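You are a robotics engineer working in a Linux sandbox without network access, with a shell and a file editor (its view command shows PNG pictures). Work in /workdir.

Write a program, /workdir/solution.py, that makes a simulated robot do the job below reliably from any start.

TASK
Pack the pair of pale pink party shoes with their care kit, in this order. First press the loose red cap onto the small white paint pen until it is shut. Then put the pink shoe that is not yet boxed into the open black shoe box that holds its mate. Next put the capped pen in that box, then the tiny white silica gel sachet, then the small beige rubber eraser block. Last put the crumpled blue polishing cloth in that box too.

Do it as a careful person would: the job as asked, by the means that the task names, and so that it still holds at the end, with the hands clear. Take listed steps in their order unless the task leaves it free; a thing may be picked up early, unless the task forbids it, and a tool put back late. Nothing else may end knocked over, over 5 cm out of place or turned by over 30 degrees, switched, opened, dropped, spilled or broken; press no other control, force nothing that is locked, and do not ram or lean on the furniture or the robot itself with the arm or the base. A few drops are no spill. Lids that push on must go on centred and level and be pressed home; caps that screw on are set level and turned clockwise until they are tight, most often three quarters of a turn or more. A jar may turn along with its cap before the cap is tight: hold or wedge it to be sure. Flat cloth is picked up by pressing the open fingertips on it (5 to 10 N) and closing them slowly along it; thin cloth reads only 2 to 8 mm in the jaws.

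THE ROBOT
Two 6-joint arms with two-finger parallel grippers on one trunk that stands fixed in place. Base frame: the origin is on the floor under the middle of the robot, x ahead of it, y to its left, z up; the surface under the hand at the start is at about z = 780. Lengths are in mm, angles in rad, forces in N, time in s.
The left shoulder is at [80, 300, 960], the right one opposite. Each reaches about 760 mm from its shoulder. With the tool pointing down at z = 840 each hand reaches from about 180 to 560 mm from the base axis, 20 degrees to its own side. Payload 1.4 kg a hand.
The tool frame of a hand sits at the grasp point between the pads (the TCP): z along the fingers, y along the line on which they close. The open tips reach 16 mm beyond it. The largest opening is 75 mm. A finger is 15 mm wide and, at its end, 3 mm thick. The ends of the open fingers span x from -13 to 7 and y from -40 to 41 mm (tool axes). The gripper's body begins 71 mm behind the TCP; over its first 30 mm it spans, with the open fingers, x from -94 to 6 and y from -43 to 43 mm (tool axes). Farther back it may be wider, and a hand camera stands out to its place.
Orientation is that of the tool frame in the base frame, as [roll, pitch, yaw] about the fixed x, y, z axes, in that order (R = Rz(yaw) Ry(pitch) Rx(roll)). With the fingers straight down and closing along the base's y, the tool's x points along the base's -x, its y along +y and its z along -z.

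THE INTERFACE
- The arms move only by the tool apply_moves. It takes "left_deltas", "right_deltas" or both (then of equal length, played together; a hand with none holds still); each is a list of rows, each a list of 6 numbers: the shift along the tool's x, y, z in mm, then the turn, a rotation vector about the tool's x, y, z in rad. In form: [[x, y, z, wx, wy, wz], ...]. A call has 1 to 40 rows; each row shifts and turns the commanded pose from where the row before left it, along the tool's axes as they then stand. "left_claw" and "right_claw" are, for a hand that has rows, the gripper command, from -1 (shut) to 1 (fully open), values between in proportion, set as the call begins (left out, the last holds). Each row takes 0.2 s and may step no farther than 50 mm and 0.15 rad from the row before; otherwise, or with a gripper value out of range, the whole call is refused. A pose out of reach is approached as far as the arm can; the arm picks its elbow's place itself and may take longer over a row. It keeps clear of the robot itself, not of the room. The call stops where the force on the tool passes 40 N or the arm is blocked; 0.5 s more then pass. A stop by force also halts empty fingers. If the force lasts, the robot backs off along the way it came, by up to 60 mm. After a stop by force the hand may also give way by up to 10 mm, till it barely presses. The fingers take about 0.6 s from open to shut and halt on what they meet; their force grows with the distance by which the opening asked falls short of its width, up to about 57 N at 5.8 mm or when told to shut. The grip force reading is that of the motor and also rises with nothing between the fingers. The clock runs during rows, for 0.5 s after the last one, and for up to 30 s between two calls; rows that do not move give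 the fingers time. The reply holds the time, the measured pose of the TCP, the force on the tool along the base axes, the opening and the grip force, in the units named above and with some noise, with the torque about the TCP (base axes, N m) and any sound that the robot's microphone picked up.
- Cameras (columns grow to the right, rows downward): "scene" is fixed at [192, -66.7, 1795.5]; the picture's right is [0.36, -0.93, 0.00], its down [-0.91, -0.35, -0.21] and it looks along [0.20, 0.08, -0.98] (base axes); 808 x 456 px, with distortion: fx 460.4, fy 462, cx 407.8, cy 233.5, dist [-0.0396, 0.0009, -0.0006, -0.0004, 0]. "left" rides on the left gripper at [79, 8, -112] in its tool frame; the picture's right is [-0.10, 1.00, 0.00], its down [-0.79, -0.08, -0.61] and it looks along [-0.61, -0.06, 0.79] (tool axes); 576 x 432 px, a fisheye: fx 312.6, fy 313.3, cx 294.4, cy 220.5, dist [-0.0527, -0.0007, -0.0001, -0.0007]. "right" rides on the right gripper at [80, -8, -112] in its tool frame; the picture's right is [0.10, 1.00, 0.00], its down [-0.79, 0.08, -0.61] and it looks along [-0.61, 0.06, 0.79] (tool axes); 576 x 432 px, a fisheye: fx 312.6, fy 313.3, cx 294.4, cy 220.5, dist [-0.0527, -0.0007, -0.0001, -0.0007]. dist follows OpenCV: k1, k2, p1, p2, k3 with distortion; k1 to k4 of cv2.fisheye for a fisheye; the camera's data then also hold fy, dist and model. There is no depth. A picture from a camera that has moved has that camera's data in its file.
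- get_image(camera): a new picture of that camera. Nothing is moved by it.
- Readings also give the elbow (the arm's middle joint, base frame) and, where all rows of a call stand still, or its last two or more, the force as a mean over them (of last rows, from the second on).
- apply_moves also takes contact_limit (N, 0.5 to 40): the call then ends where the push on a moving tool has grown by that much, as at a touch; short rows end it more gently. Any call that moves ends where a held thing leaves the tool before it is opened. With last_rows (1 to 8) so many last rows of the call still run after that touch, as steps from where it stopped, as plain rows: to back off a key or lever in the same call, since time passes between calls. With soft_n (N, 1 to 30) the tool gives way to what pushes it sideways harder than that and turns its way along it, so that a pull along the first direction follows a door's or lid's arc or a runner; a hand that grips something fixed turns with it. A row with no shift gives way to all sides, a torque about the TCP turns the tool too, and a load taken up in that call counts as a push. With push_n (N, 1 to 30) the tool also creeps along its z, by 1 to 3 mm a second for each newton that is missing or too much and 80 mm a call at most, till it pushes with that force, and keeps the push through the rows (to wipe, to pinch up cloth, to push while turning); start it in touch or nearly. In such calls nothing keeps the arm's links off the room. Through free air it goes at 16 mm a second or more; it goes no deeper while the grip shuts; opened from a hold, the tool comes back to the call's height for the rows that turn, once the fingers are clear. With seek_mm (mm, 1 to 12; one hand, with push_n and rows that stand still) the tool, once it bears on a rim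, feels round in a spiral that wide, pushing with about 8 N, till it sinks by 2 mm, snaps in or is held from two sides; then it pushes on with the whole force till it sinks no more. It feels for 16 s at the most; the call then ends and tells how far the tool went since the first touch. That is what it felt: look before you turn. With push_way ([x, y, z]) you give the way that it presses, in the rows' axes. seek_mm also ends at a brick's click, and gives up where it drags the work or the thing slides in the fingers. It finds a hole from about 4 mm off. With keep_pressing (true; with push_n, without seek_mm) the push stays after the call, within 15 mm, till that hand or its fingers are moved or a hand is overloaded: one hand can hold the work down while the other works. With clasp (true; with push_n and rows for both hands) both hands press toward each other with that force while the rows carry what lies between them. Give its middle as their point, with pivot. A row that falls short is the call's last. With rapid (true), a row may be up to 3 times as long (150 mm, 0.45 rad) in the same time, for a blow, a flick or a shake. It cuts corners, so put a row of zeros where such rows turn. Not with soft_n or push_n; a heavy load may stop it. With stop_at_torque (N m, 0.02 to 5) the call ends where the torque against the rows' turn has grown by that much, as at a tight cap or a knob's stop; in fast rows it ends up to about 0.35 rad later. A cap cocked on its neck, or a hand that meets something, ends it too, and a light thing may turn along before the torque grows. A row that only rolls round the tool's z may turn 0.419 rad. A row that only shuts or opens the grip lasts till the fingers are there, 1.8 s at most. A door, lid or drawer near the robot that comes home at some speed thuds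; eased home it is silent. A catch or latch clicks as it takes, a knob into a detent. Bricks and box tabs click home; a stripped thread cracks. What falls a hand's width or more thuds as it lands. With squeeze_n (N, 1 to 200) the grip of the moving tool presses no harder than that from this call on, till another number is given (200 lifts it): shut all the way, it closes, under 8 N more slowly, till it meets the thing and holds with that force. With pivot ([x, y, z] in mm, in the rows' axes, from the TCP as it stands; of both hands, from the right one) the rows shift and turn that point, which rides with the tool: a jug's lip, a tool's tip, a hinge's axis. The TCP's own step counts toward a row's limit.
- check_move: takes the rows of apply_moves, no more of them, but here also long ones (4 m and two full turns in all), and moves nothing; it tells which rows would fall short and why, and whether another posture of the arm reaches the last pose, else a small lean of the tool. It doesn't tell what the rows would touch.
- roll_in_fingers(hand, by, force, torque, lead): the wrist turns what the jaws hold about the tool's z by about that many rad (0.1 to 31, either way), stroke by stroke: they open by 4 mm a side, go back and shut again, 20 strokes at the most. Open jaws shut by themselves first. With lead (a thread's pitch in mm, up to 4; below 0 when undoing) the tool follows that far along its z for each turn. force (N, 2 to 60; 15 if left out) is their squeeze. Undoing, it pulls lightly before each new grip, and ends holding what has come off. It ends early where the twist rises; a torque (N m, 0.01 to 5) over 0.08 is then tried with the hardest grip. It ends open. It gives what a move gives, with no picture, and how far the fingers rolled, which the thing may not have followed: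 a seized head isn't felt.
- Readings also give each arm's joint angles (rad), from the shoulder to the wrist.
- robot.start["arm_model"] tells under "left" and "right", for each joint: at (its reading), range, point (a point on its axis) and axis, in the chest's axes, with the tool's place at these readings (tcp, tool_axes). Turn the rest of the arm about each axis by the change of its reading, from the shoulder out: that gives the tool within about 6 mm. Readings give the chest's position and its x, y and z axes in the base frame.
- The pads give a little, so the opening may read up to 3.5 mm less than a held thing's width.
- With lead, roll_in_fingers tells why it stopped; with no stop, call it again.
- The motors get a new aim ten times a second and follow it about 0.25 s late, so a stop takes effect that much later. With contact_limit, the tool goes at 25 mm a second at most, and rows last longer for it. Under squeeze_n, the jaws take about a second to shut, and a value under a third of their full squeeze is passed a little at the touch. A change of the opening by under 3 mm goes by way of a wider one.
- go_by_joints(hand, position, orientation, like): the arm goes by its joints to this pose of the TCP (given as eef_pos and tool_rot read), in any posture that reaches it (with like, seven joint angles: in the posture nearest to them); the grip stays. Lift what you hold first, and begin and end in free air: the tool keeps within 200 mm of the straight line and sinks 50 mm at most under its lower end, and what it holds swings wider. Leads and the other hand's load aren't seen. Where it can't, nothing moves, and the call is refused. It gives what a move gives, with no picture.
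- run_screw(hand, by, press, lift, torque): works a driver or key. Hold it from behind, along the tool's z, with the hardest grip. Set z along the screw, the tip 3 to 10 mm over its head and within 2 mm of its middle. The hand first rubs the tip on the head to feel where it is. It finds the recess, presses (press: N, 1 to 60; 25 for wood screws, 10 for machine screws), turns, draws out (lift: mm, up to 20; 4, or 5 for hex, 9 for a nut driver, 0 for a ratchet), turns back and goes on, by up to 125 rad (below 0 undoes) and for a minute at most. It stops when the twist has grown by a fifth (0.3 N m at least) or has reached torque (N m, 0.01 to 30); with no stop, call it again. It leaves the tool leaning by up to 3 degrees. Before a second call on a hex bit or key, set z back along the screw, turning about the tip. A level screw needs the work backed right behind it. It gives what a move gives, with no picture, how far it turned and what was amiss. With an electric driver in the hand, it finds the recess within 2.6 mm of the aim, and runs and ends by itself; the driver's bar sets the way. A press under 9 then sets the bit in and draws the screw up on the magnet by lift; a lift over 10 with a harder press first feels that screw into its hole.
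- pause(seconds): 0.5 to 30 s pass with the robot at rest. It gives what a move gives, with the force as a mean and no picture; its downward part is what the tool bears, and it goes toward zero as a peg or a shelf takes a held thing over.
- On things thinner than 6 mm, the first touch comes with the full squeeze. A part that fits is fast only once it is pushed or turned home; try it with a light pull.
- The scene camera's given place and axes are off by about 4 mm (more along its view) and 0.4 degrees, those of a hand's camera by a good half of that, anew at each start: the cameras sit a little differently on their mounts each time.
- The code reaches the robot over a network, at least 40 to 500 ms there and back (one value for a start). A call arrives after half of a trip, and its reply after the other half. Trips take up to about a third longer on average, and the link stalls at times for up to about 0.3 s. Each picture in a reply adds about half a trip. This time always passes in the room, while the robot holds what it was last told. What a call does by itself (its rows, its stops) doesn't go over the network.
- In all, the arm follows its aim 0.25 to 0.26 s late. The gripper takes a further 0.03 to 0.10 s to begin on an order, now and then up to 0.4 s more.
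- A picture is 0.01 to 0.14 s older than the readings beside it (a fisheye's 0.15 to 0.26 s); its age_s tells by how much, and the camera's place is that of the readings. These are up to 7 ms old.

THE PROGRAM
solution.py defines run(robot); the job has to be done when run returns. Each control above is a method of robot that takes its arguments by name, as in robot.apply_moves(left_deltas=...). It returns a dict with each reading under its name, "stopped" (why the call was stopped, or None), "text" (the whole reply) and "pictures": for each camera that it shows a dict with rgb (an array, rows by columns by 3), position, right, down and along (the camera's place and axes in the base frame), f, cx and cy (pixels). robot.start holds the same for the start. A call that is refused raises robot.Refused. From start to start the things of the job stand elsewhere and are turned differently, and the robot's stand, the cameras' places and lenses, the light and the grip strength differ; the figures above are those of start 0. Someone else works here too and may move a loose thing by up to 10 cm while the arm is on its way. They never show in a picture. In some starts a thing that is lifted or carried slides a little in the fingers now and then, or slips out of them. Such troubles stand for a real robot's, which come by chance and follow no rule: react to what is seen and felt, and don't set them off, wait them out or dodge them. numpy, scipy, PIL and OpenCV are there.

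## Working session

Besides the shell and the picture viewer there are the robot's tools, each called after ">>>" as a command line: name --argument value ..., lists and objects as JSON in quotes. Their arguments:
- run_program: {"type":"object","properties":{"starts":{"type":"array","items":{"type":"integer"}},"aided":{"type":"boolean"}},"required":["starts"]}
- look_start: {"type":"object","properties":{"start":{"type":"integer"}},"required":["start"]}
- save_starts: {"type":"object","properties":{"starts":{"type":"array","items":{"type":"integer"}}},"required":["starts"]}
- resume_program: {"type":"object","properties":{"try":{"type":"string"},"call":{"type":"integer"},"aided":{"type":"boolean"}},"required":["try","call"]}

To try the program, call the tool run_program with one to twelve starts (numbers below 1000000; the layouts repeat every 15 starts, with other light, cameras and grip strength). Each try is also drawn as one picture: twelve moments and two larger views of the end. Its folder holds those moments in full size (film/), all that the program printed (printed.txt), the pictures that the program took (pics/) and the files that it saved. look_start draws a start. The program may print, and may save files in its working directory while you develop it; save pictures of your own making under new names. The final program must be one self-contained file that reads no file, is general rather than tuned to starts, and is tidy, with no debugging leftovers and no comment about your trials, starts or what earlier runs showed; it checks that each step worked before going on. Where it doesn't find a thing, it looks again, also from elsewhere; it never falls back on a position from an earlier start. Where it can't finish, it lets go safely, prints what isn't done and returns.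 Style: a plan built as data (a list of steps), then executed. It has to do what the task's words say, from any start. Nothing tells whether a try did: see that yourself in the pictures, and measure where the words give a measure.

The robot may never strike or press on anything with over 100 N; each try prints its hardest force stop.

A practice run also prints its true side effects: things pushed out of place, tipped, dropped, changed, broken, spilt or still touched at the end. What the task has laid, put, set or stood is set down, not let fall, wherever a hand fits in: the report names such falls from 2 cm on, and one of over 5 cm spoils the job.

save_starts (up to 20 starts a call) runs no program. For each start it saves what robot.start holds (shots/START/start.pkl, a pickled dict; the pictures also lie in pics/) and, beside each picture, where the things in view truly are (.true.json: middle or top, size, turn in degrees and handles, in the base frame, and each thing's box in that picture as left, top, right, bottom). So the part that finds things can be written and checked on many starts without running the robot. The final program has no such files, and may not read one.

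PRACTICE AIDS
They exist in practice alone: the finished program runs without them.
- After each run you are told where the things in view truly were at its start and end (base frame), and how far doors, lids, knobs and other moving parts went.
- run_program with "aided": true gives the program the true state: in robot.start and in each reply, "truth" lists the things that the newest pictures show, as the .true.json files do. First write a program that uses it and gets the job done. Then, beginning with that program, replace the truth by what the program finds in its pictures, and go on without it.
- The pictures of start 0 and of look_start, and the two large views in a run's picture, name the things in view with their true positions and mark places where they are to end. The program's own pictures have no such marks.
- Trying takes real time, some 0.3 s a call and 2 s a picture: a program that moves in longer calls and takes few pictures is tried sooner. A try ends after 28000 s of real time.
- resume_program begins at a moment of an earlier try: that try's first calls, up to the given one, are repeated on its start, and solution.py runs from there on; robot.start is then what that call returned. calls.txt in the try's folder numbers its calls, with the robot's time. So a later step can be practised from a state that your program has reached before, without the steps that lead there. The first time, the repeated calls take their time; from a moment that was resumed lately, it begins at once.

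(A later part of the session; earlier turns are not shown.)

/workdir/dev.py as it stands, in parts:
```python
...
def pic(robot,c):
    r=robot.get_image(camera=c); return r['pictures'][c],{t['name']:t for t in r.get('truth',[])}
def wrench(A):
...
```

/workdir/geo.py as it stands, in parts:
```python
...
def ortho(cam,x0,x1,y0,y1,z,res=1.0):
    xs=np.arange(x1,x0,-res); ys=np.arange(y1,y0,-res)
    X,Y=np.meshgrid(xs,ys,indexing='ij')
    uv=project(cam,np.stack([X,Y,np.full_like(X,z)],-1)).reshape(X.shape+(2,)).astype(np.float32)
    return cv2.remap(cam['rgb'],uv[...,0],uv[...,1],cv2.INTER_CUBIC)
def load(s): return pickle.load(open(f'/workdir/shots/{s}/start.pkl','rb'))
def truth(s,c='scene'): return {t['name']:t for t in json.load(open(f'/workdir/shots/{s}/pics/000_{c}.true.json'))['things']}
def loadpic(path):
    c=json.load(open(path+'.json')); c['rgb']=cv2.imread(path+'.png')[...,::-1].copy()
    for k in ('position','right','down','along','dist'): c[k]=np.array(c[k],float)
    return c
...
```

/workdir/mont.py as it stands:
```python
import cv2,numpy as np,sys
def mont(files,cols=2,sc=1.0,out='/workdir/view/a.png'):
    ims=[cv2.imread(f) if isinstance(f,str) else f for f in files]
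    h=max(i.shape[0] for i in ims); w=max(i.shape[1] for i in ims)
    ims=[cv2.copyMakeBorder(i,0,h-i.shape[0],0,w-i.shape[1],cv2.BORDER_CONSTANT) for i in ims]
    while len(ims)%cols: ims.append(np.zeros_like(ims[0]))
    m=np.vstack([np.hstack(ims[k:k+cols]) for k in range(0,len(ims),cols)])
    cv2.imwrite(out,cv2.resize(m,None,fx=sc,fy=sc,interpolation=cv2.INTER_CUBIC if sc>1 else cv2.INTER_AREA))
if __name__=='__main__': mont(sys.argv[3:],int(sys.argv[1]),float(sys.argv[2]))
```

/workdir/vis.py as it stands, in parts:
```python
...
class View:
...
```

>>> run_program --starts '[1,0]' --aided true

```text
start 1: the program ran to its end; ended at 41 s after 36 calls; force stops 0; side effects: none; picture: runs/013_start1/film.png
truly, at the start (base frame, mm): paint pen middle [345.0, 138.0, 786.0], turned -88.0 degrees; right party shoe middle [365.0, -221.0, 834.0], turned -103.0 degrees; open shoe box top [411.0, -57.0, 783.0], turned -92.0 degrees; silica gel sachet middle [495.0, 233.0, 781.0], turned -103.0 degrees; crepe eraser middle [462.0, 158.0, 788.0], turned -18.0 degrees; polishing cloth middle [700.0, -207.0, 788.0], its own corners [[702.0, -128.0, 803.0], [617.0, -239.0, 781.0], [664.0, -252.0, 791.0], [763.0, -201.0, 799.0]], 94% lying open; shoe brush middle [372.0, -378.0, 796.0], turned 20.0 degrees; hollow toe form middle [417.0, -233.0, 801.0], turned -103.0 degrees; ankle strap middle [295.0, -227.0, 841.0]; pink right shoe ankle chain middle [328.0, -181.0, 827.0], turned to 0.0 degrees (shut -70.0, open 70.0); foam half insole middle [503.0, -296.0, 784.0], its own corners [[454.0, -263.0, 784.0], [434.0, -300.0, 784.0], [555.0, -331.0, 784.0], [569.0, -293.0, 784.0]], 100% lying open; worn insole middle [398.0, -413.0,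 790.0], its own corners [[316.0, -395.0, 793.0], [298.0, -439.0, 790.0], [489.0, -403.0, 791.0], [494.0, -385.0, 786.0]], 100% lying open; short end of the ankle strap middle [270.0, -186.0, 866.0]; suede brush middle [464.0, -436.0, 790.0], turned 16.0 degrees; pink left shoe ankle chain middle [355.0, -119.0, 831.0], turned to 0.0 degrees (shut -70.0, open 70.0); ankle strap middle [336.0, -109.0, 847.0]
truly, at the end (base frame, mm): paint pen middle [345.0, 138.0, 786.0], turned -88.0 degrees; right party shoe middle [425.0, -33.0, 843.0], turned -104.0 degrees; open shoe box top [415.0, -46.0, 783.0], turned -94.0 degrees; silica gel sachet middle [495.0, 233.0, 781.0], turned -103.0 degrees; crepe eraser middle [462.0, 158.0, 788.0], turned -18.0 degrees; polishing cloth middle [700.0, -207.0, 788.0], its own corners [[702.0, -128.0, 803.0], [617.0, -239.0, 781.0], [664.0, -252.0, 791.0], [763.0, -201.0, 799.0]], 94% lying open; shoe brush middle [372.0, -378.0, 796.0], turned 20.0 degrees; foam half insole middle [503.0, -296.0, 784.0], its own corners [[454.0, -263.0, 784.0], [434.0, -300.0, 784.0], [555.0, -331.0, 784.0], [569.0, -293.0, 784.0]], 100% lying open; worn insole middle [398.0, -413.0, 790.0], its own corners [[316.0, -395.0, 793.0], [298.0, -439.0, 790.0], [489.0, -403.0, 791.0], [494.0, -385.0, 786.0]], 100% lying open; shoe box lid middle [335.0, 498.0, 850.0], turned -92.0 degrees; shoe box middle [339.0, 502.0, 910.0], turned -89.0 degrees; pen cap middle [310.0, 121.0, 796.0], turned -90.0 degrees; suede brush middle [464.0, -436.0, 790.0], turned 16.0 degrees; lid of the front GOLD EU 36 box middle [339.0, 502.0, 938.0], turned -89.0 degrees; shoe box middle [335.0, 498.0, 822.0], turned -92.0 degrees; pink left shoe ankle chain middle [355.0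, -114.0, 831.0], turned to -1.9 degrees (shut -70.0, open 70.0)
truly, parts that move: pink right shoe ankle chain turns from -70 (shut) to 70 (open) degrees: 0 at the start, -70 to 0 on the way, -42.1 at the end; pink left shoe ankle chain turns from -70 (shut) to 70 (open) degrees: 0 at the start, -3.5 to 0 on the way, -1.9 at the end
53.0, 794.0], None, None, None)]
down 15 right t 28.2 p [341.9  -8.  873.2] err [-6.71  1.79 15.2 ] rot [0.62 0.4  0.87] dq [  9. -30. -10.  38. -14.  -5.] f [-0.9 -0.2  5.9] w 56.8 54.6
    [('right party shoe', [416.0, -4.0, 901.0], -89.0, 24, None), ('left party shoe', [404.0, -94.0, 838.0], -97.0, 0, None), ('pink right shoe ankle chain', [377.0, 23.0, 886.0], None, None, -70.0), ('tissue paper', [391.0, -53.0, 794.0], None, None, None)]
down 0 right t 29.4 p [345.5  -6.  857.2] err [-3.11  3.79 14.2 ] rot [ 1.   -0.24  0.97] dq [  9. -29. -11.  25. -11.  -8.] f [-2.1 -0.4  6.1] w 56.8 53.9
    [('right party shoe', [418.0, -4.0, 897.0], -88.0, 31, None), ('left party shoe', [405.0, -91.0, 838.0], -98.0, 0, None), ('pink right shoe ankle chain', [381.0, 24.0, 877.0], None, None, -70.0), ('tissue paper', [393.0, -50.0, 792.0], None, None, None)]
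down -8 right t 30.5 p [345.8  -6.3 853.6] err [-2.81  3.49 18.6 ] rot [ 1.   -0.24  1.08] dq [  7. -34. -21.  40. -12. -12.] f [-2.4 -1.4  5.1] w 56.8 54.2
    [('right party shoe', [417.0, -4.0, 897.0], -88.0, 33, None), ('left party shoe', [406.0, -91.0, 838.0], -98.0, 0, None), ('pink right shoe ankle chain', [382.0, 24.0, 875.0], None, None, -70.0), ('tissue paper', [393.0, -50.0, 792.0], None, None, None)]
open right t 32.3 p [346.6 -11.1 841.2] err [-2.01 -1.31  6.2 ] rot [-0.36  0.54  0.67] dq [  2.  -6. -14.  31.  -2. -12.] f [-0.8 -0.1  2. ] w 66.0 0.1
    [('right party shoe', [425.0, -33.0, 843.0], -104.0, 45, None), ('left party shoe', [403.0, -88.0, 838.0], -97.0, 0, None), ('pink right shoe ankle chain', [391.0, 6.0, 852.0], None, None, -42.1), ('tissue paper', [392.0, -43.0, 791.0], None, None, None)]
out right t 35.6 p [347.4 -39.2 928. ] err [-1.21  0.59 -7.  ] rot [-0.7   0.73  0.07] dq [ 4. 18.  3. -2.  2.  4.] f [-3.4 -1.6 -3.4] w 65.6 0.1
    [('right party shoe', [425.0, -33.0, 843.0], -104.0, 45, None), ('left party shoe', [403.0, -88.0, 838.0], -97.0, 0, None), ('pink right shoe ankle chain', [391.0, 5.0, 852.0], None, None, -42.1), ('tissue paper', [392.0, -43.0, 791.0], None, None, None)]
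look right t 38.2 p [396.1 -81.2 937.4] err [-3.9 -1.2 -7.6] rot [-0.98  1.26 -0.16] dq [ 5. 13.  9.  5.  3.  6.] f [-1.  -0.2 -1.1] w 74.8 0.0
    [('right party shoe', [425.0, -33.0, 843.0], -104.0, 45, None), ('left party shoe', [403.0, -88.0, 838.0], -97.0, 0, None), ('pink right shoe ankle chain', [391.0, 5.0, 852.0], None, None, -42.1), ('tissue paper', [392.0, -43.0, 791.0], None, None, None)]

start 0: the program ran to its end; ended at 62 s after 36 calls; force stops 0; side effects: none; picture: runs/013_start0/film.png
truly, at the start (base frame, mm): paint pen middle [345.0, 188.0, 786.0], turned -88.0 degrees; right party shoe middle [340.0, -188.0, 834.0], turned 95.0 degrees; open shoe box top [411.0, -7.0, 783.0], turned -92.0 degrees; silica gel sachet middle [542.0, 241.0, 781.0], turned 73.0 degrees; crepe eraser middle [508.0, 179.0, 788.0], turned -18.0 degrees; polishing cloth middle [700.0, -157.0, 788.0], its own corners [[702.0, -78.0, 803.0], [617.0, -189.0, 781.0], [664.0, -202.0, 791.0], [763.0, -151.0, 799.0]], 94% lying open; shoe brush middle [372.0, -328.0, 796.0], turned 20.0 degrees; pink right shoe ankle chain middle [387.0, -215.0, 827.0], turned to 0.0 degrees (shut -70.0, open 70.0); worn insole middle [398.0, -363.0, 790.0], its own corners [[316.0, -345.0, 793.0], [298.0, -389.0, 790.0], [489.0, -353.0, 791.0], [494.0, -335.0, 786.0]], 100% lying open; short end of the ankle strap middle [441.0, -189.0, 865.0]; ankle strap middle [404.0, -161.0, 841.0]; suede brush middle [464.0, -386.0, 790.0], turned 16.0 degrees; foam half insole middle [503.0, -246.0, 784.0], its own corners [[454.0, -213.0, 784.0], [434.0, -250.0, 784.0], [555.0, -281.0, 784.0], [569.0, -243.0, 784.0]], 100% lying open; pen cap middle [310.0, 171.0,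 796.0], turned -90.0 degrees; hollow toe form middle [286.0, -193.0, 801.0], turned 95.0 degrees; shoe box lid middle [382.0, -514.0, 850.0], turned -95.0 degrees
truly, at the end (base frame, mm): paint pen middle [345.0, 188.0, 786.0], turned -88.0 degrees; right party shoe middle [404.0, 25.0, 845.0], turned 86.0 degrees; open shoe box top [412.0, -6.0, 783.0], turned -91.0 degrees; silica gel sachet middle [542.0, 241.0, 781.0], turned 73.0 degrees; crepe eraser middle [508.0, 179.0, 788.0], turned -18.0 degrees; polishing cloth middle [700.0, -157.0, 788.0], its own corners [[702.0, -78.0, 803.0], [617.0, -189.0, 781.0], [664.0, -202.0, 791.0], [763.0, -151.0, 799.0]], 94% lying open; shoe brush middle [372.0, -328.0, 796.0], turned 20.0 degrees; worn insole middle [398.0, -363.0, 790.0], its own corners [[316.0, -345.0, 793.0], [298.0, -389.0, 790.0], [489.0, -353.0, 791.0], [494.0, -335.0, 786.0]], 100% lying open; pen cap middle [310.0, 171.0, 796.0], turned -90.0 degrees; suede brush middle [464.0, -386.0, 790.0], turned 16.0 degrees; foam half insole middle [503.0, -246.0, 784.0], its own corners [[454.0, -213.0, 784.0], [434.0, -250.0, 784.0], [555.0, -281.0, 784.0], [569.0, -243.0, 784.0]], 100% lying open; shoe box lid middle [382.0, -514.0, 850.0], turned -95.0 degrees; shoe box middle [382.0, -514.0, 822.0], turned -95.0 degrees; shoe box lid middle [335.0, 548.0, 850.0], turned -92.0 degrees; shoe box middle [339.0, 552.0, 910.0], turned -89.0 degrees; pink left shoe ankle chain middle [355.0, -71.0, 831.0], turned to 0.2 degrees (shut -70.0, open 70.0)
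truly, parts that move: pink right shoe ankle chain turns from -70 (shut) to 70 (open) degrees: 0 at the start, -70 to 0 on the way, -3.3 at the end; pink left shoe ankle chain turns from -70 (shut) to 70 (open) degrees: 0 at the start, -0.1 to 0.2 on the way, 0.2 at the end
, -70.0), ('tissue paper', [391.0, -3.0, 792.0], None, None, None)]
down 15 right t 42.1 p [481.7  29.4 851.7] err [-2.62 -0.06 -6.3 ] rot [-0.26  0.74  0.04] dq [ 2.  9.  3. -2. -5.  1.] f [-0.3  0.1 -0.5] w 58.6 57.2
    [('right party shoe', [407.0, 32.0, 847.0], 86.0, 9, None), ('left party shoe', [403.0, -47.0, 838.0], -98.0, 0, None), ('pink right shoe ankle chain', [449.0, 1.0, 841.0], None, None, -37.8), ('tissue paper', [391.0, -5.0, 789.0], None, None, None)]
down 0 right t 44.4 p [482.3  30.1 850.2] err [-2.02  0.64  7.2 ] rot [-0.01  0.44  0.06] dq [  2.  -3. -23.  35.  -5.   3.] f [6.  6.4 5.6] w 58.6 57.0
    [('right party shoe', [407.0, 32.0, 845.0], 86.0, 9, None), ('left party shoe', [403.0, -47.0, 838.0], -98.0, 0, None), ('pink right shoe ankle chain', [449.0, 1.0, 840.0], None, None, -40.8), ('tissue paper', [391.0, -6.0, 789.0], None, None, None)]
down -8 right t 46.2 p [482.8  30.2 849.5] err [-1.52  0.74 14.5 ] rot [0.19 0.09 0.11] dq [  2. -15. -32.  47.  -3.   1.] f [5.  5.9 6.9] w 58.6 56.4
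    [('right party shoe', [408.0, 32.0, 845.0], 87.0, 8, None), ('left party shoe', [404.0, -47.0, 838.0], -98.0, 0, None), ('pink right shoe ankle chain', [449.0, 2.0, 840.0], None, None, -44.9), ('tissue paper', [391.0, -6.0, 789.0], None, None, None)]
open right t 49.8 p [479.6  28.8 850.4] err [-4.72 -0.66 15.4 ] rot [-0.16  0.56  0.21] dq [  4. -20. -27.  59.  -5.   1.] f [-0.9  0.1 -0.6] w 67.5 0.2
    [('right party shoe', [405.0, 27.0, 846.0], 87.0, 5, None), ('left party shoe', [404.0, -47.0, 838.0], -98.0, 0, None), ('pink right shoe ankle chain', [447.0, -5.0, 838.0], None, None, -18.9), ('tissue paper', [391.0, -5.0, 790.0], None, None, None)]
out right t 54.2 p [483.6   0.8 926.7] err [-0.72  1.34 -8.3 ] rot [-0.67  0.52 -0.06] dq [ 4. 19. -4. -1.  6.  4.] f [-1.1  0.2 -1.8] w 67.5 0.1
    [('right party shoe', [404.0, 25.0, 845.0], 86.0, 4, None), ('left party shoe', [404.0, -47.0, 838.0], -98.0, 0, None), ('pink right shoe ankle chain', [447.0, -8.0, 836.0], None, None, -3.3), ('tissue paper', [391.0, -5.0, 790.0], None, None, None)]
look right t 57.5 p [401.7 -78.1 941.1] err [ 1.7  1.9 -3.9] rot [-0.56  0.13  0.  ] dq [  4.  20. -14.   3.   8.   3.] f [1.4 1.6 0.1] w 74.6 0.1
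    [('right party shoe', [404.0, 25.0, 845.0], 86.0, 4, None), ('left party shoe', [404.0, -47.0, 838.0], -98.0, 0, None), ('pink right shoe ankle chain', [447.0, -8.0, 836.0], None, None, -3.3), ('tissue paper', [391.0, -5.0, 790.0], None, None, None)]
```

```bash
cd /workdir; for s in 1 0; do cut -c1-150 runs/013_start$s/printed.txt | head -14; done; python3 mont.py 4 .8 $(ls runs/013_start1/pics/*right.png | sed -n '3p;6p;10p;14p') $(ls runs/013_start0/pics/*right.png | sed -n '3p;6p;10p;14p')
```

```text
hover right t 7.7 p [ 294.3 -202.3  910.4] err [-1.22 -0.42  0.4 ] rot [-0.06  0.15  0.12] dq [-0. -2.  2.  3.  1.  0.] f [-1.4 -0.1 -1.1] w 75.2 0.0
    [('right party shoe', [365.0, -221.0, 834.0], -103.0, 0, None), ('left party shoe', [403.0, -95.0, 838.0], -97.0, 0, None), ('pink right shoe ankl
at right t 12.3 p [ 294.7 -202.3  840. ] err [-0.82 -0.42  0.  ] rot [0.1  0.05 0.08] dq [-1. -2.  4.  0. -3. -2.] f [1.  1.4 0.7] w 75.2 0.1
    [('right party shoe', [365.0, -221.0, 834.0], -103.0, 0, None), ('left party shoe', [403.0, -95.0, 838.0], -97.0, 0, None), ('pink right shoe ankl
shut right t 14.4 p [ 293.4 -204.8  840.1] err [-2.12 -2.92  0.1 ] rot [-0.66  0.34  0.13] dq [-1. -2.  2.  7.  8. -4.] f [-1.4  0.4  0.4] w 57.2 56.9
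    [('right party shoe', [366.0, -215.0, 837.0], -101.0, 7, None), ('left party shoe', [403.0, -95.0, 838.0], -97.0, 0, None), ('pink right shoe ankl
lift right t 16.2 p [ 289.9 -205.6  878.3] err [-5.62 -3.72 -6.7 ] rot [-0.99  1.47  0.32] dq [-0. 17. 15. -0.  8. -6.] f [ 0.6 -0.6 -3.8] w 57.2 56.5
    [('right party shoe', [362.0, -216.0, 874.0], -101.0, 6, None), ('left party shoe', [403.0, -95.0, 838.0], -97.0, 0, None), ('pink right shoe ankl
[0.74 0.62 1.15 1.31 1.63 0.77]
over right t 23.2 p [346.8 -11.7 939.7] err [-1.81 -1.91 -3.3 ] rot [-0.7   0.61  0.13] dq [-0.  7.  2.  6.  2. -3.] f [-1.9 -1.3 -2.1] w 57.2 56.9
    [('right party shoe', [418.0, -5.0, 932.0], -91.0, 7, None), ('left party shoe', [403.0, -95.0, 838.0], -97.0, 0, None), ('pink right shoe ankle c
down 60 right t 25.1 p [340.8 -11.9 909.3] err [-7.81 -2.11  6.3 ] rot [-0.56  1.41  0.37] dq [  6.  -6. -11.  43. -11.  -1.] f [2.  3.4 4.2] w 56.8 5
    [('right party shoe', [414.0, -6.0, 911.0], -90.0, 9, None), ('left party shoe', [404.0, -94.0, 838.0], -97.0, 0, None), ('pink right shoe ankle c
down 35 right t 26.7 p [339.8 -10.2 889.6] err [-8.81 -0.41 11.6 ] rot [0.23 0.98 0.61] dq [  9. -25.  -6.  40. -14.  -1.] f [-1.1  0.1  4.8] w 56.8 5
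hover right t 8.8 p [ 410.5 -184.6  908.1] err [-1.49  0.11 -1.9 ] rot [-0.06  0.38 -0.11] dq [ 2.  2.  2.  1. -1.  3.] f [-1.4 -0.6 -0.8] w 75.0 0.1
    [('right party shoe', [340.0, -188.0, 834.0], 95.0, 0, None), ('left party shoe', [403.0, -45.0, 838.0], -97.0, 0, None), ('pink right shoe ankle 
at right t 14.7 p [ 411.6 -184.9  840.2] err [-0.39 -0.19  0.2 ] rot [0.07 0.1  0.06] dq [-2. -1. -0.  2. -2. -0.] f [-1.3 -0.7  0. ] w 75.0 0.1
    [('right party shoe', [340.0, -188.0, 834.0], 95.0, 0, None), ('pink right shoe ankle chain', [387.0, -215.0, 827.0], None, None, 0.0)]
shut right t 22.2 p [ 412.4 -183.1  840.7] err [0.41 1.61 0.7 ] rot [ 0.44 -0.04 -0.09] dq [ 0. -1. -2. -0. -6.  5.] f [1.1 0.3 0.6] w 58.2 57.5
    [('right party shoe', [339.0, -187.0, 837.0], 92.0, 5, None), ('pink right shoe ankle chain', [383.0, -213.0, 835.0], None, None, -57.7)]
lift right t 24.9 p [ 405.2 -186.5  873.5] err [ -6.79  -1.79 -11.5 ] rot [-0.24  1.86 -0.14] dq [-2. 17. 18. -4. -6.  3.] f [-0.2 -0.2 -4.2] w 58.2 5
    [('right party shoe', [331.0, -191.0, 871.0], 92.0, 6, None), ('left party shoe', [403.0, -45.0, 838.0], -97.0, 0, None), ('pink right shoe ankle 
[0.71 0.98 0.55 1.25 1.89 0.68]
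over right t 33.9 p [482.7  28.9 935.6] err [-1.62 -0.56 -7.4 ] rot [-0.77  0.81  0.12] dq [ -0.  22. -17.  15.   0.  -1.] f [7.  6.8 0.3] w 58.2 57.2
    [('right party shoe', [408.0, 33.0, 928.0], 85.0, 8, None), ('left party shoe', [403.0, -45.0, 838.0], -97.0, 0, None), ('pink right shoe ankle ch
down 60 right t 36.6 p [481.7  27.8 889.4] err [ -2.62  -1.66 -13.6 ] rot [-1.42  1.4  -0.05] dq [ -0.  33. -14.  15.   0.   1.] f [6.  5.  0.4] w 58.
    [('right party shoe', [407.0, 32.0, 883.0], 85.0, 8, None), ('left party shoe', [403.0, -45.0, 838.0], -97.0, 0, None), ('pink right shoe ankle ch
down 35 right t 39.1 p [481.   27.4 864.8] err [ -3.32  -2.06 -13.2 ] rot [-1.36  1.45  0.04] dq [ 2. 31. -9. 14.  2.  1.] f [ 7.5  6.9 -0.4] w 58.2 5
```

View /workdir/view/a.png

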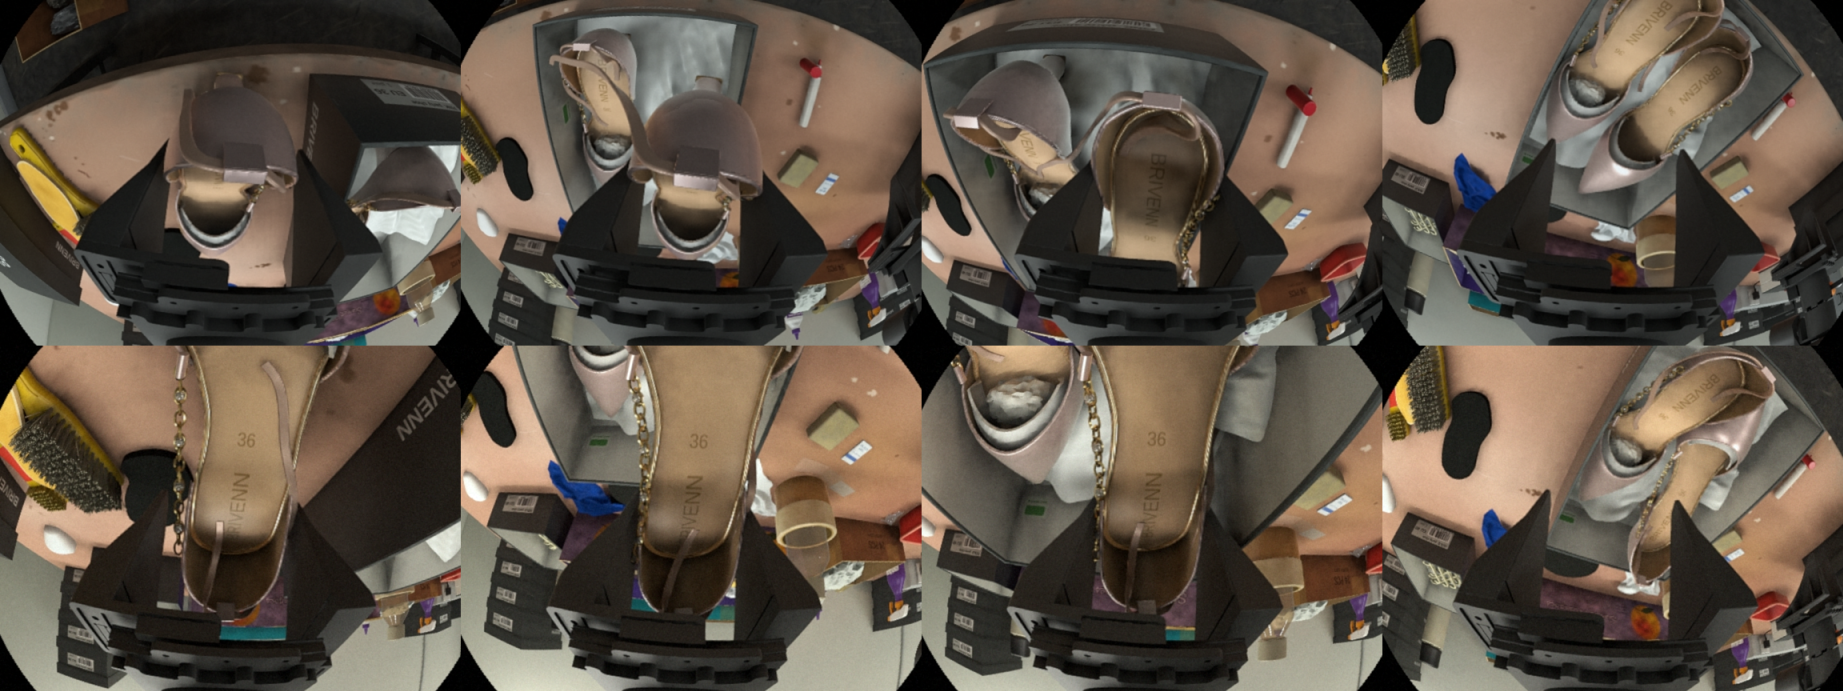

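```bash
cd /workdir; ls -l --time-style=full-iso runs/ | cut -c30-; ls -l --time-style=full-iso runs/013_start1 runs/013_start0 | cut -c24-; ls -l --time-style=full-iso solution.py; ls -l --time-style=full-iso runs/013_start0/pics/*.png | cut -c30-
```

```text
 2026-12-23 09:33:16.201815516 +0000 002_start1
 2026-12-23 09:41:24.077793606 +0000 003_start1
 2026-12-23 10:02:49.465735881 +0000 006_start1
 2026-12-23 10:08:18.305721113 +0000 007_start1
 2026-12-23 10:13:36.369706829 +0000 008_start1
 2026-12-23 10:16:40.377698565 +0000 009_start1
 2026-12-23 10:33:21.749653595 +0000 010_start1
 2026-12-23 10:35:38.865647437 +0000 011_start1
 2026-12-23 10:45:35.013620665 +0000 012_start0
 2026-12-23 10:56:01.525592529 +0000 013_start0
 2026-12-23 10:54:09.949597540 +0000 013_start1


t     750 1970-01-01 00:00:00.000000000 +0000 calls.txt
t    4096 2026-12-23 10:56:01.513592530 +0000 film
t 1410140 1970-01-01 00:00:00.000000000 +0000 film.png
t    4096 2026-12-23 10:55:43.985061091 +0000 pics
t    4969 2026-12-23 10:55:34.745593732 +0000 printed.txt
t    1541 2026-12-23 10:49:18.414465825 +0000 solution.py



t     749 1970-01-01 00:00:00.000000000 +0000 calls.txt
t    4096 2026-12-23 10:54:09.937597540 +0000 film
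t 1262588 1970-01-01 00:00:00.000000000 +0000 film.png
t    4096 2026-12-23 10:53:55.010342324 +0000 pics
t    5313 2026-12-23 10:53:49.025598479 +0000 printed.txt
t    1541 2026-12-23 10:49:16.957689472 +0000 solution.py
-rw-r--r-- 1 agent agent 1541 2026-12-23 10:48:20.697613224 +0000 solution.py
48 1970-01-01 00:00:00.000000000 +0000 runs/013_start0/pics/000_left.png
94 1970-01-01 00:00:00.000000000 +0000 runs/013_start0/pics/000_right.png
90 1970-01-01 00:00:00.000000000 +0000 runs/013_start0/pics/000_scene.png
06 1970-01-01 00:00:00.000000000 +0000 runs/013_start0/pics/006_right.png
68 1970-01-01 00:00:00.000000000 +0000 runs/013_start0/pics/010_right.png
74 1970-01-01 00:00:00.000000000 +0000 runs/013_start0/pics/013_right.png
04 1970-01-01 00:00:00.000000000 +0000 runs/013_start0/pics/015_right.png
64 1970-01-01 00:00:00.000000000 +0000 runs/013_start0/pics/022_right.png
74 1970-01-01 00:00:00.000000000 +0000 runs/013_start0/pics/024_right.png
65 1970-01-01 00:00:00.000000000 +0000 runs/013_start0/pics/027_right.png
27 1970-01-01 00:00:00.000000000 +0000 runs/013_start0/pics/029_right.png
07 1970-01-01 00:00:00.000000000 +0000 runs/013_start0/pics/032_right.png
59 1970-01-01 00:00:00.000000000 +0000 runs/013_start0/pics/034_right.png
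41 1970-01-01 00:00:00.000000000 +0000 runs/013_start0/pics/037_right.png
50 1970-01-01 00:00:00.000000000 +0000 runs/013_start0/pics/040_right.png
25 1970-01-01 00:00:00.000000000 +0000 runs/013_start0/pics/043_right.png
81 1970-01-01 00:00:00.000000000 +0000 runs/013_start0/pics/045_scene.png
```

View /workdir/runs/013_start0/film.png

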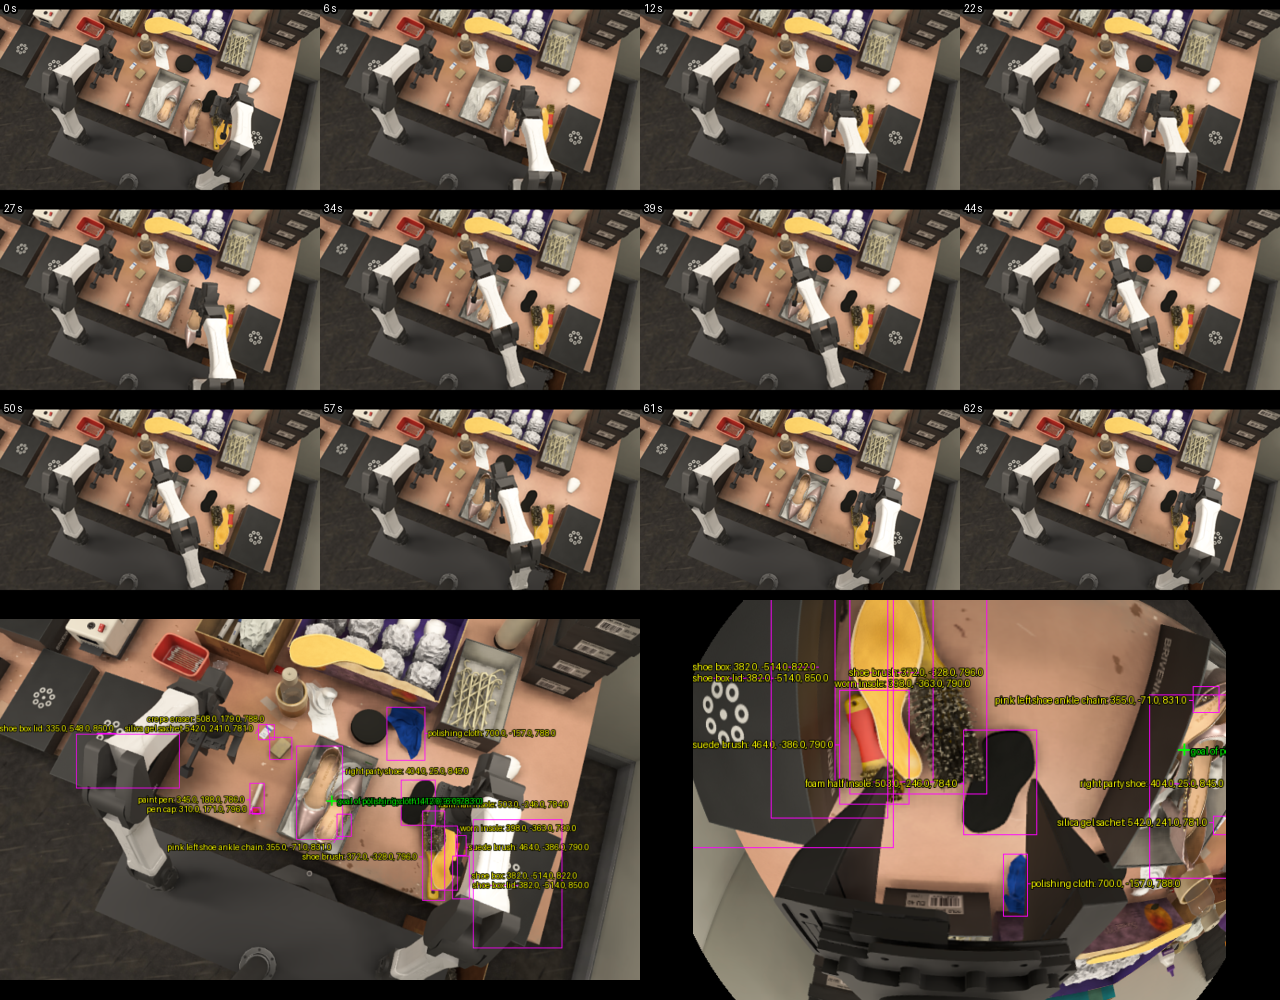

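```bash
cd /workdir; python3 - <<'EOF'
from geo import *
from mont import mont
ims=[]
for s in range(15):
    c=load(s)['pictures']['scene']; T={}
    for k in (s,s+15,s+30,s+45):
        for cam in('scene','left','right'): T.update(truth(k,cam))
    b=np.array(T['open shoe box']['top'][:2])
    print(s,b,[(n[:6],(np.array(T[n]['centre'][:2])).tolist(),T[n]['yaw']) for n in('silica gel sachet','crepe eraser')])
    if s in (0,2,3,4,6,8,10,11):
        im=ortho(c,220,860,-420,520,781,1.6)[...,::-1].copy(); cv2.putText(im,str(s),(5,20),0,.7,(0,255,0),2); ims.append(im)
mont(ims,4,.82)
T={}
for k in (1,16,31,46):
    for cam in('scene','left','right'): T.update({t['name']+str(t.get('centre',''))[:12]:t for t in json.load(open(f'shots/{k}/pics/000_{cam}.true.json'))['things']})
for t in T.values():
    if 'size' in t and 'centre' in t and t['centre'][0]>420 or 'box' in t['name'] and 'centre' in t: print(t['name'],t['centre'],t.get('size'),t.get('yaw'))
EOF
```

```text
0 [411.  -7.] [('silica', [542.0, 241.0], 73.0), ('crepe ', [508.0, 179.0], -18.0)]
1 [411. -57.] [('silica', [495.0, 233.0], -103.0), ('crepe ', [462.0, 158.0], -18.0)]
2 [461. -57.] [('silica', [571.0, 245.0], 101.0), ('crepe ', [559.0, 140.0], 178.0)]
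3 [411. -57.] [('silica', [571.0, 179.0], -51.0), ('crepe ', [521.0, 106.0], -49.0)]
4 [411. -57.] [('silica', [512.0, 283.0], -104.0), ('crepe ', [487.0, 166.0], -4.0)]
5 [411.  -7.] [('silica', [573.0, 326.0], -2.0), ('crepe ', [447.0, 190.0], 50.0)]
6 [411. -57.] [('silica', [328.0, 201.0], 96.0), ('crepe ', [378.0, 83.0], 160.0)]
7 [411. -57.] [('silica', [383.0, 185.0], 132.0), ('crepe ', [478.0, 100.0], -18.0)]
8 [411. -57.] [('silica', [425.0, 220.0], -134.0), ('crepe ', [490.0, 133.0], -27.0)]
9 [411.  -7.] [('silica', [585.0, 283.0], -39.0), ('crepe ', [525.0, 199.0], -23.0)]
10 [411. -57.] [('silica', [549.0, 229.0], -67.0), ('crepe ', [547.0, 154.0], 103.0)]
11 [411. -57.] [('silica', [354.0, 234.0], 17.0), ('crepe ', [397.0, 86.0], -17.0)]
12 [411. -57.] [('silica', [476.0, 290.0], 101.0), ('crepe ', [518.0, 121.0], 138.0)]
13 [411. -57.] [('silica', [344.0, 271.0], -95.0), ('crepe ', [464.0, 98.0], -57.0)]
14 [411. -57.] [('silica', [517.0, 333.0], 97.0), ('crepe ', [443.0, 103.0], -49.0)]
silica gel sachet [495.0, 233.0, 781.0] [23.0, 46.0, 3.0] -103.0
crepe eraser [462.0, 158.0, 788.0] [56.0, 40.0, 16.0] -18.0
suede brush [464.0, -436.0, 790.0] [132.0, 40.0, 20.0] 16.0
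```

View /workdir/view/a.png

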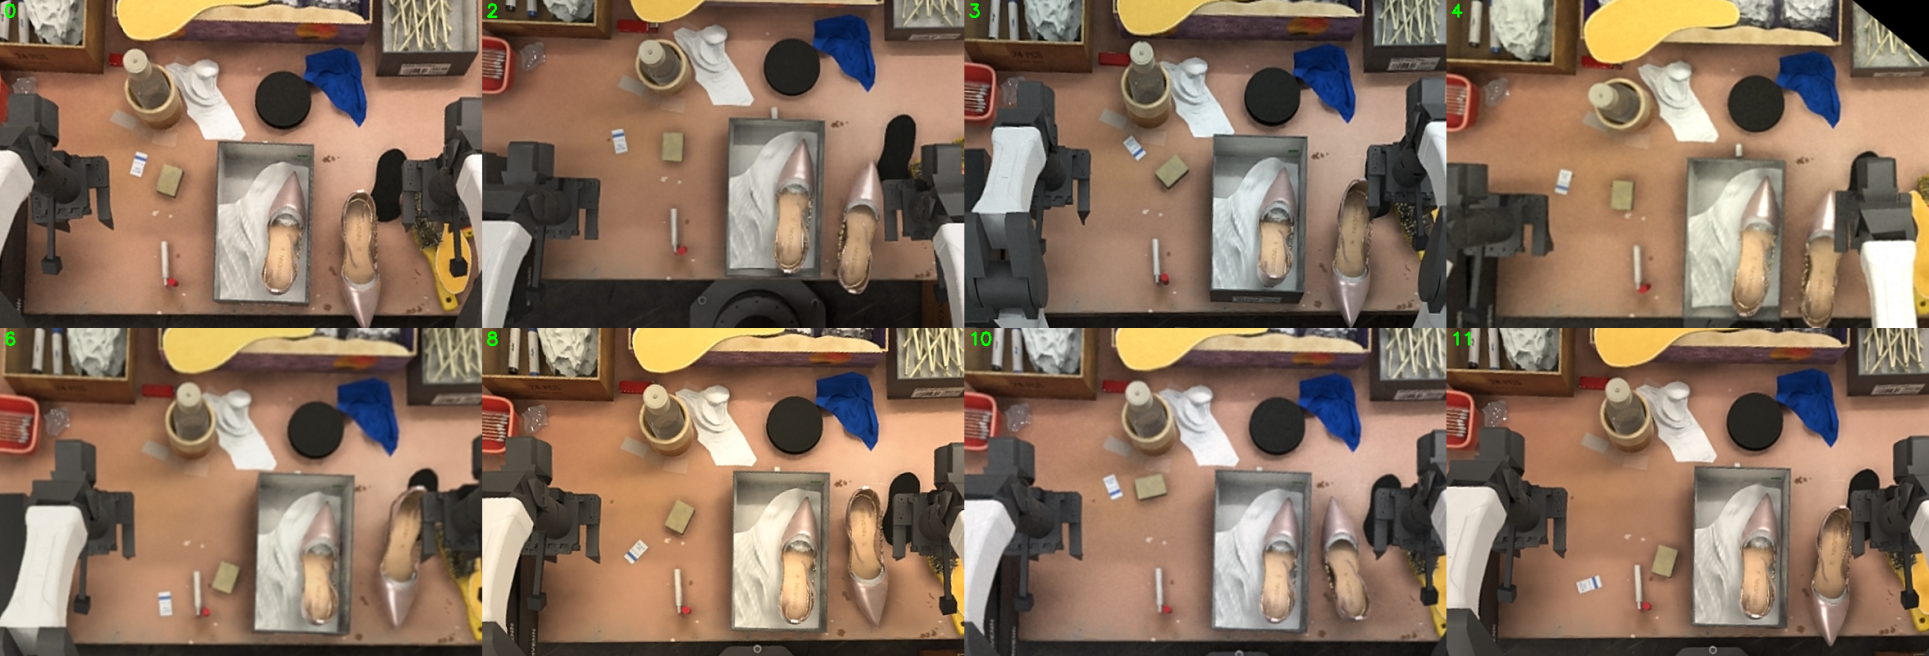

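```bash
cd /workdir; python3 - <<'EOF'
from geo import *; from vis import *; from mont import mont
def false(v):
    t=v.tone; 
    lab=np.dstack([np.clip(150+t[...,2]*70,0,255),np.clip(128+t[...,0]*300,0,255),np.clip(128+t[...,1]*300,0,255)]).astype(np.uint8)
    return cv2.cvtColor(lab,cv2.COLOR_LAB2BGR)
ims=[]
for s in (1,4,6,8,36,52):
    c=load(s)['pictures']['scene']; v=View(c); c2=dict(c); c2['rgb']=false(v)
    ims.append(ortho(c2,190,622,-300,276,800,1.0))
for f in('013_start1/pics/006_right','013_start1/pics/024_right','013_start0/pics/006_right','013_start0/pics/024_right','012_start0/pics/000_right','013_start0/pics/043_right'):
    try: ims.append(false(View(loadpic('runs/'+f))))
    except Exception as e: print(f,e)
mont(ims,4,.85)
EOF
ls runs/013_start1/pics/*.png | tr '\n' ' ' | sed 's/runs.013_start1.pics.//g'
```

```text
013_start1/pics/024_right [Errno 2] No such file or directory: 'runs/013_start1/pics/024_right.json'
000_left.png 000_right.png 000_scene.png 006_right.png 010_right.png 012_right.png 014_right.png 021_right.png 023_right.png 025_right.png 027_right.png 030_right.png 032_right.png 034_right.png 038_right.png 040_right.png 043_scene.png 
```

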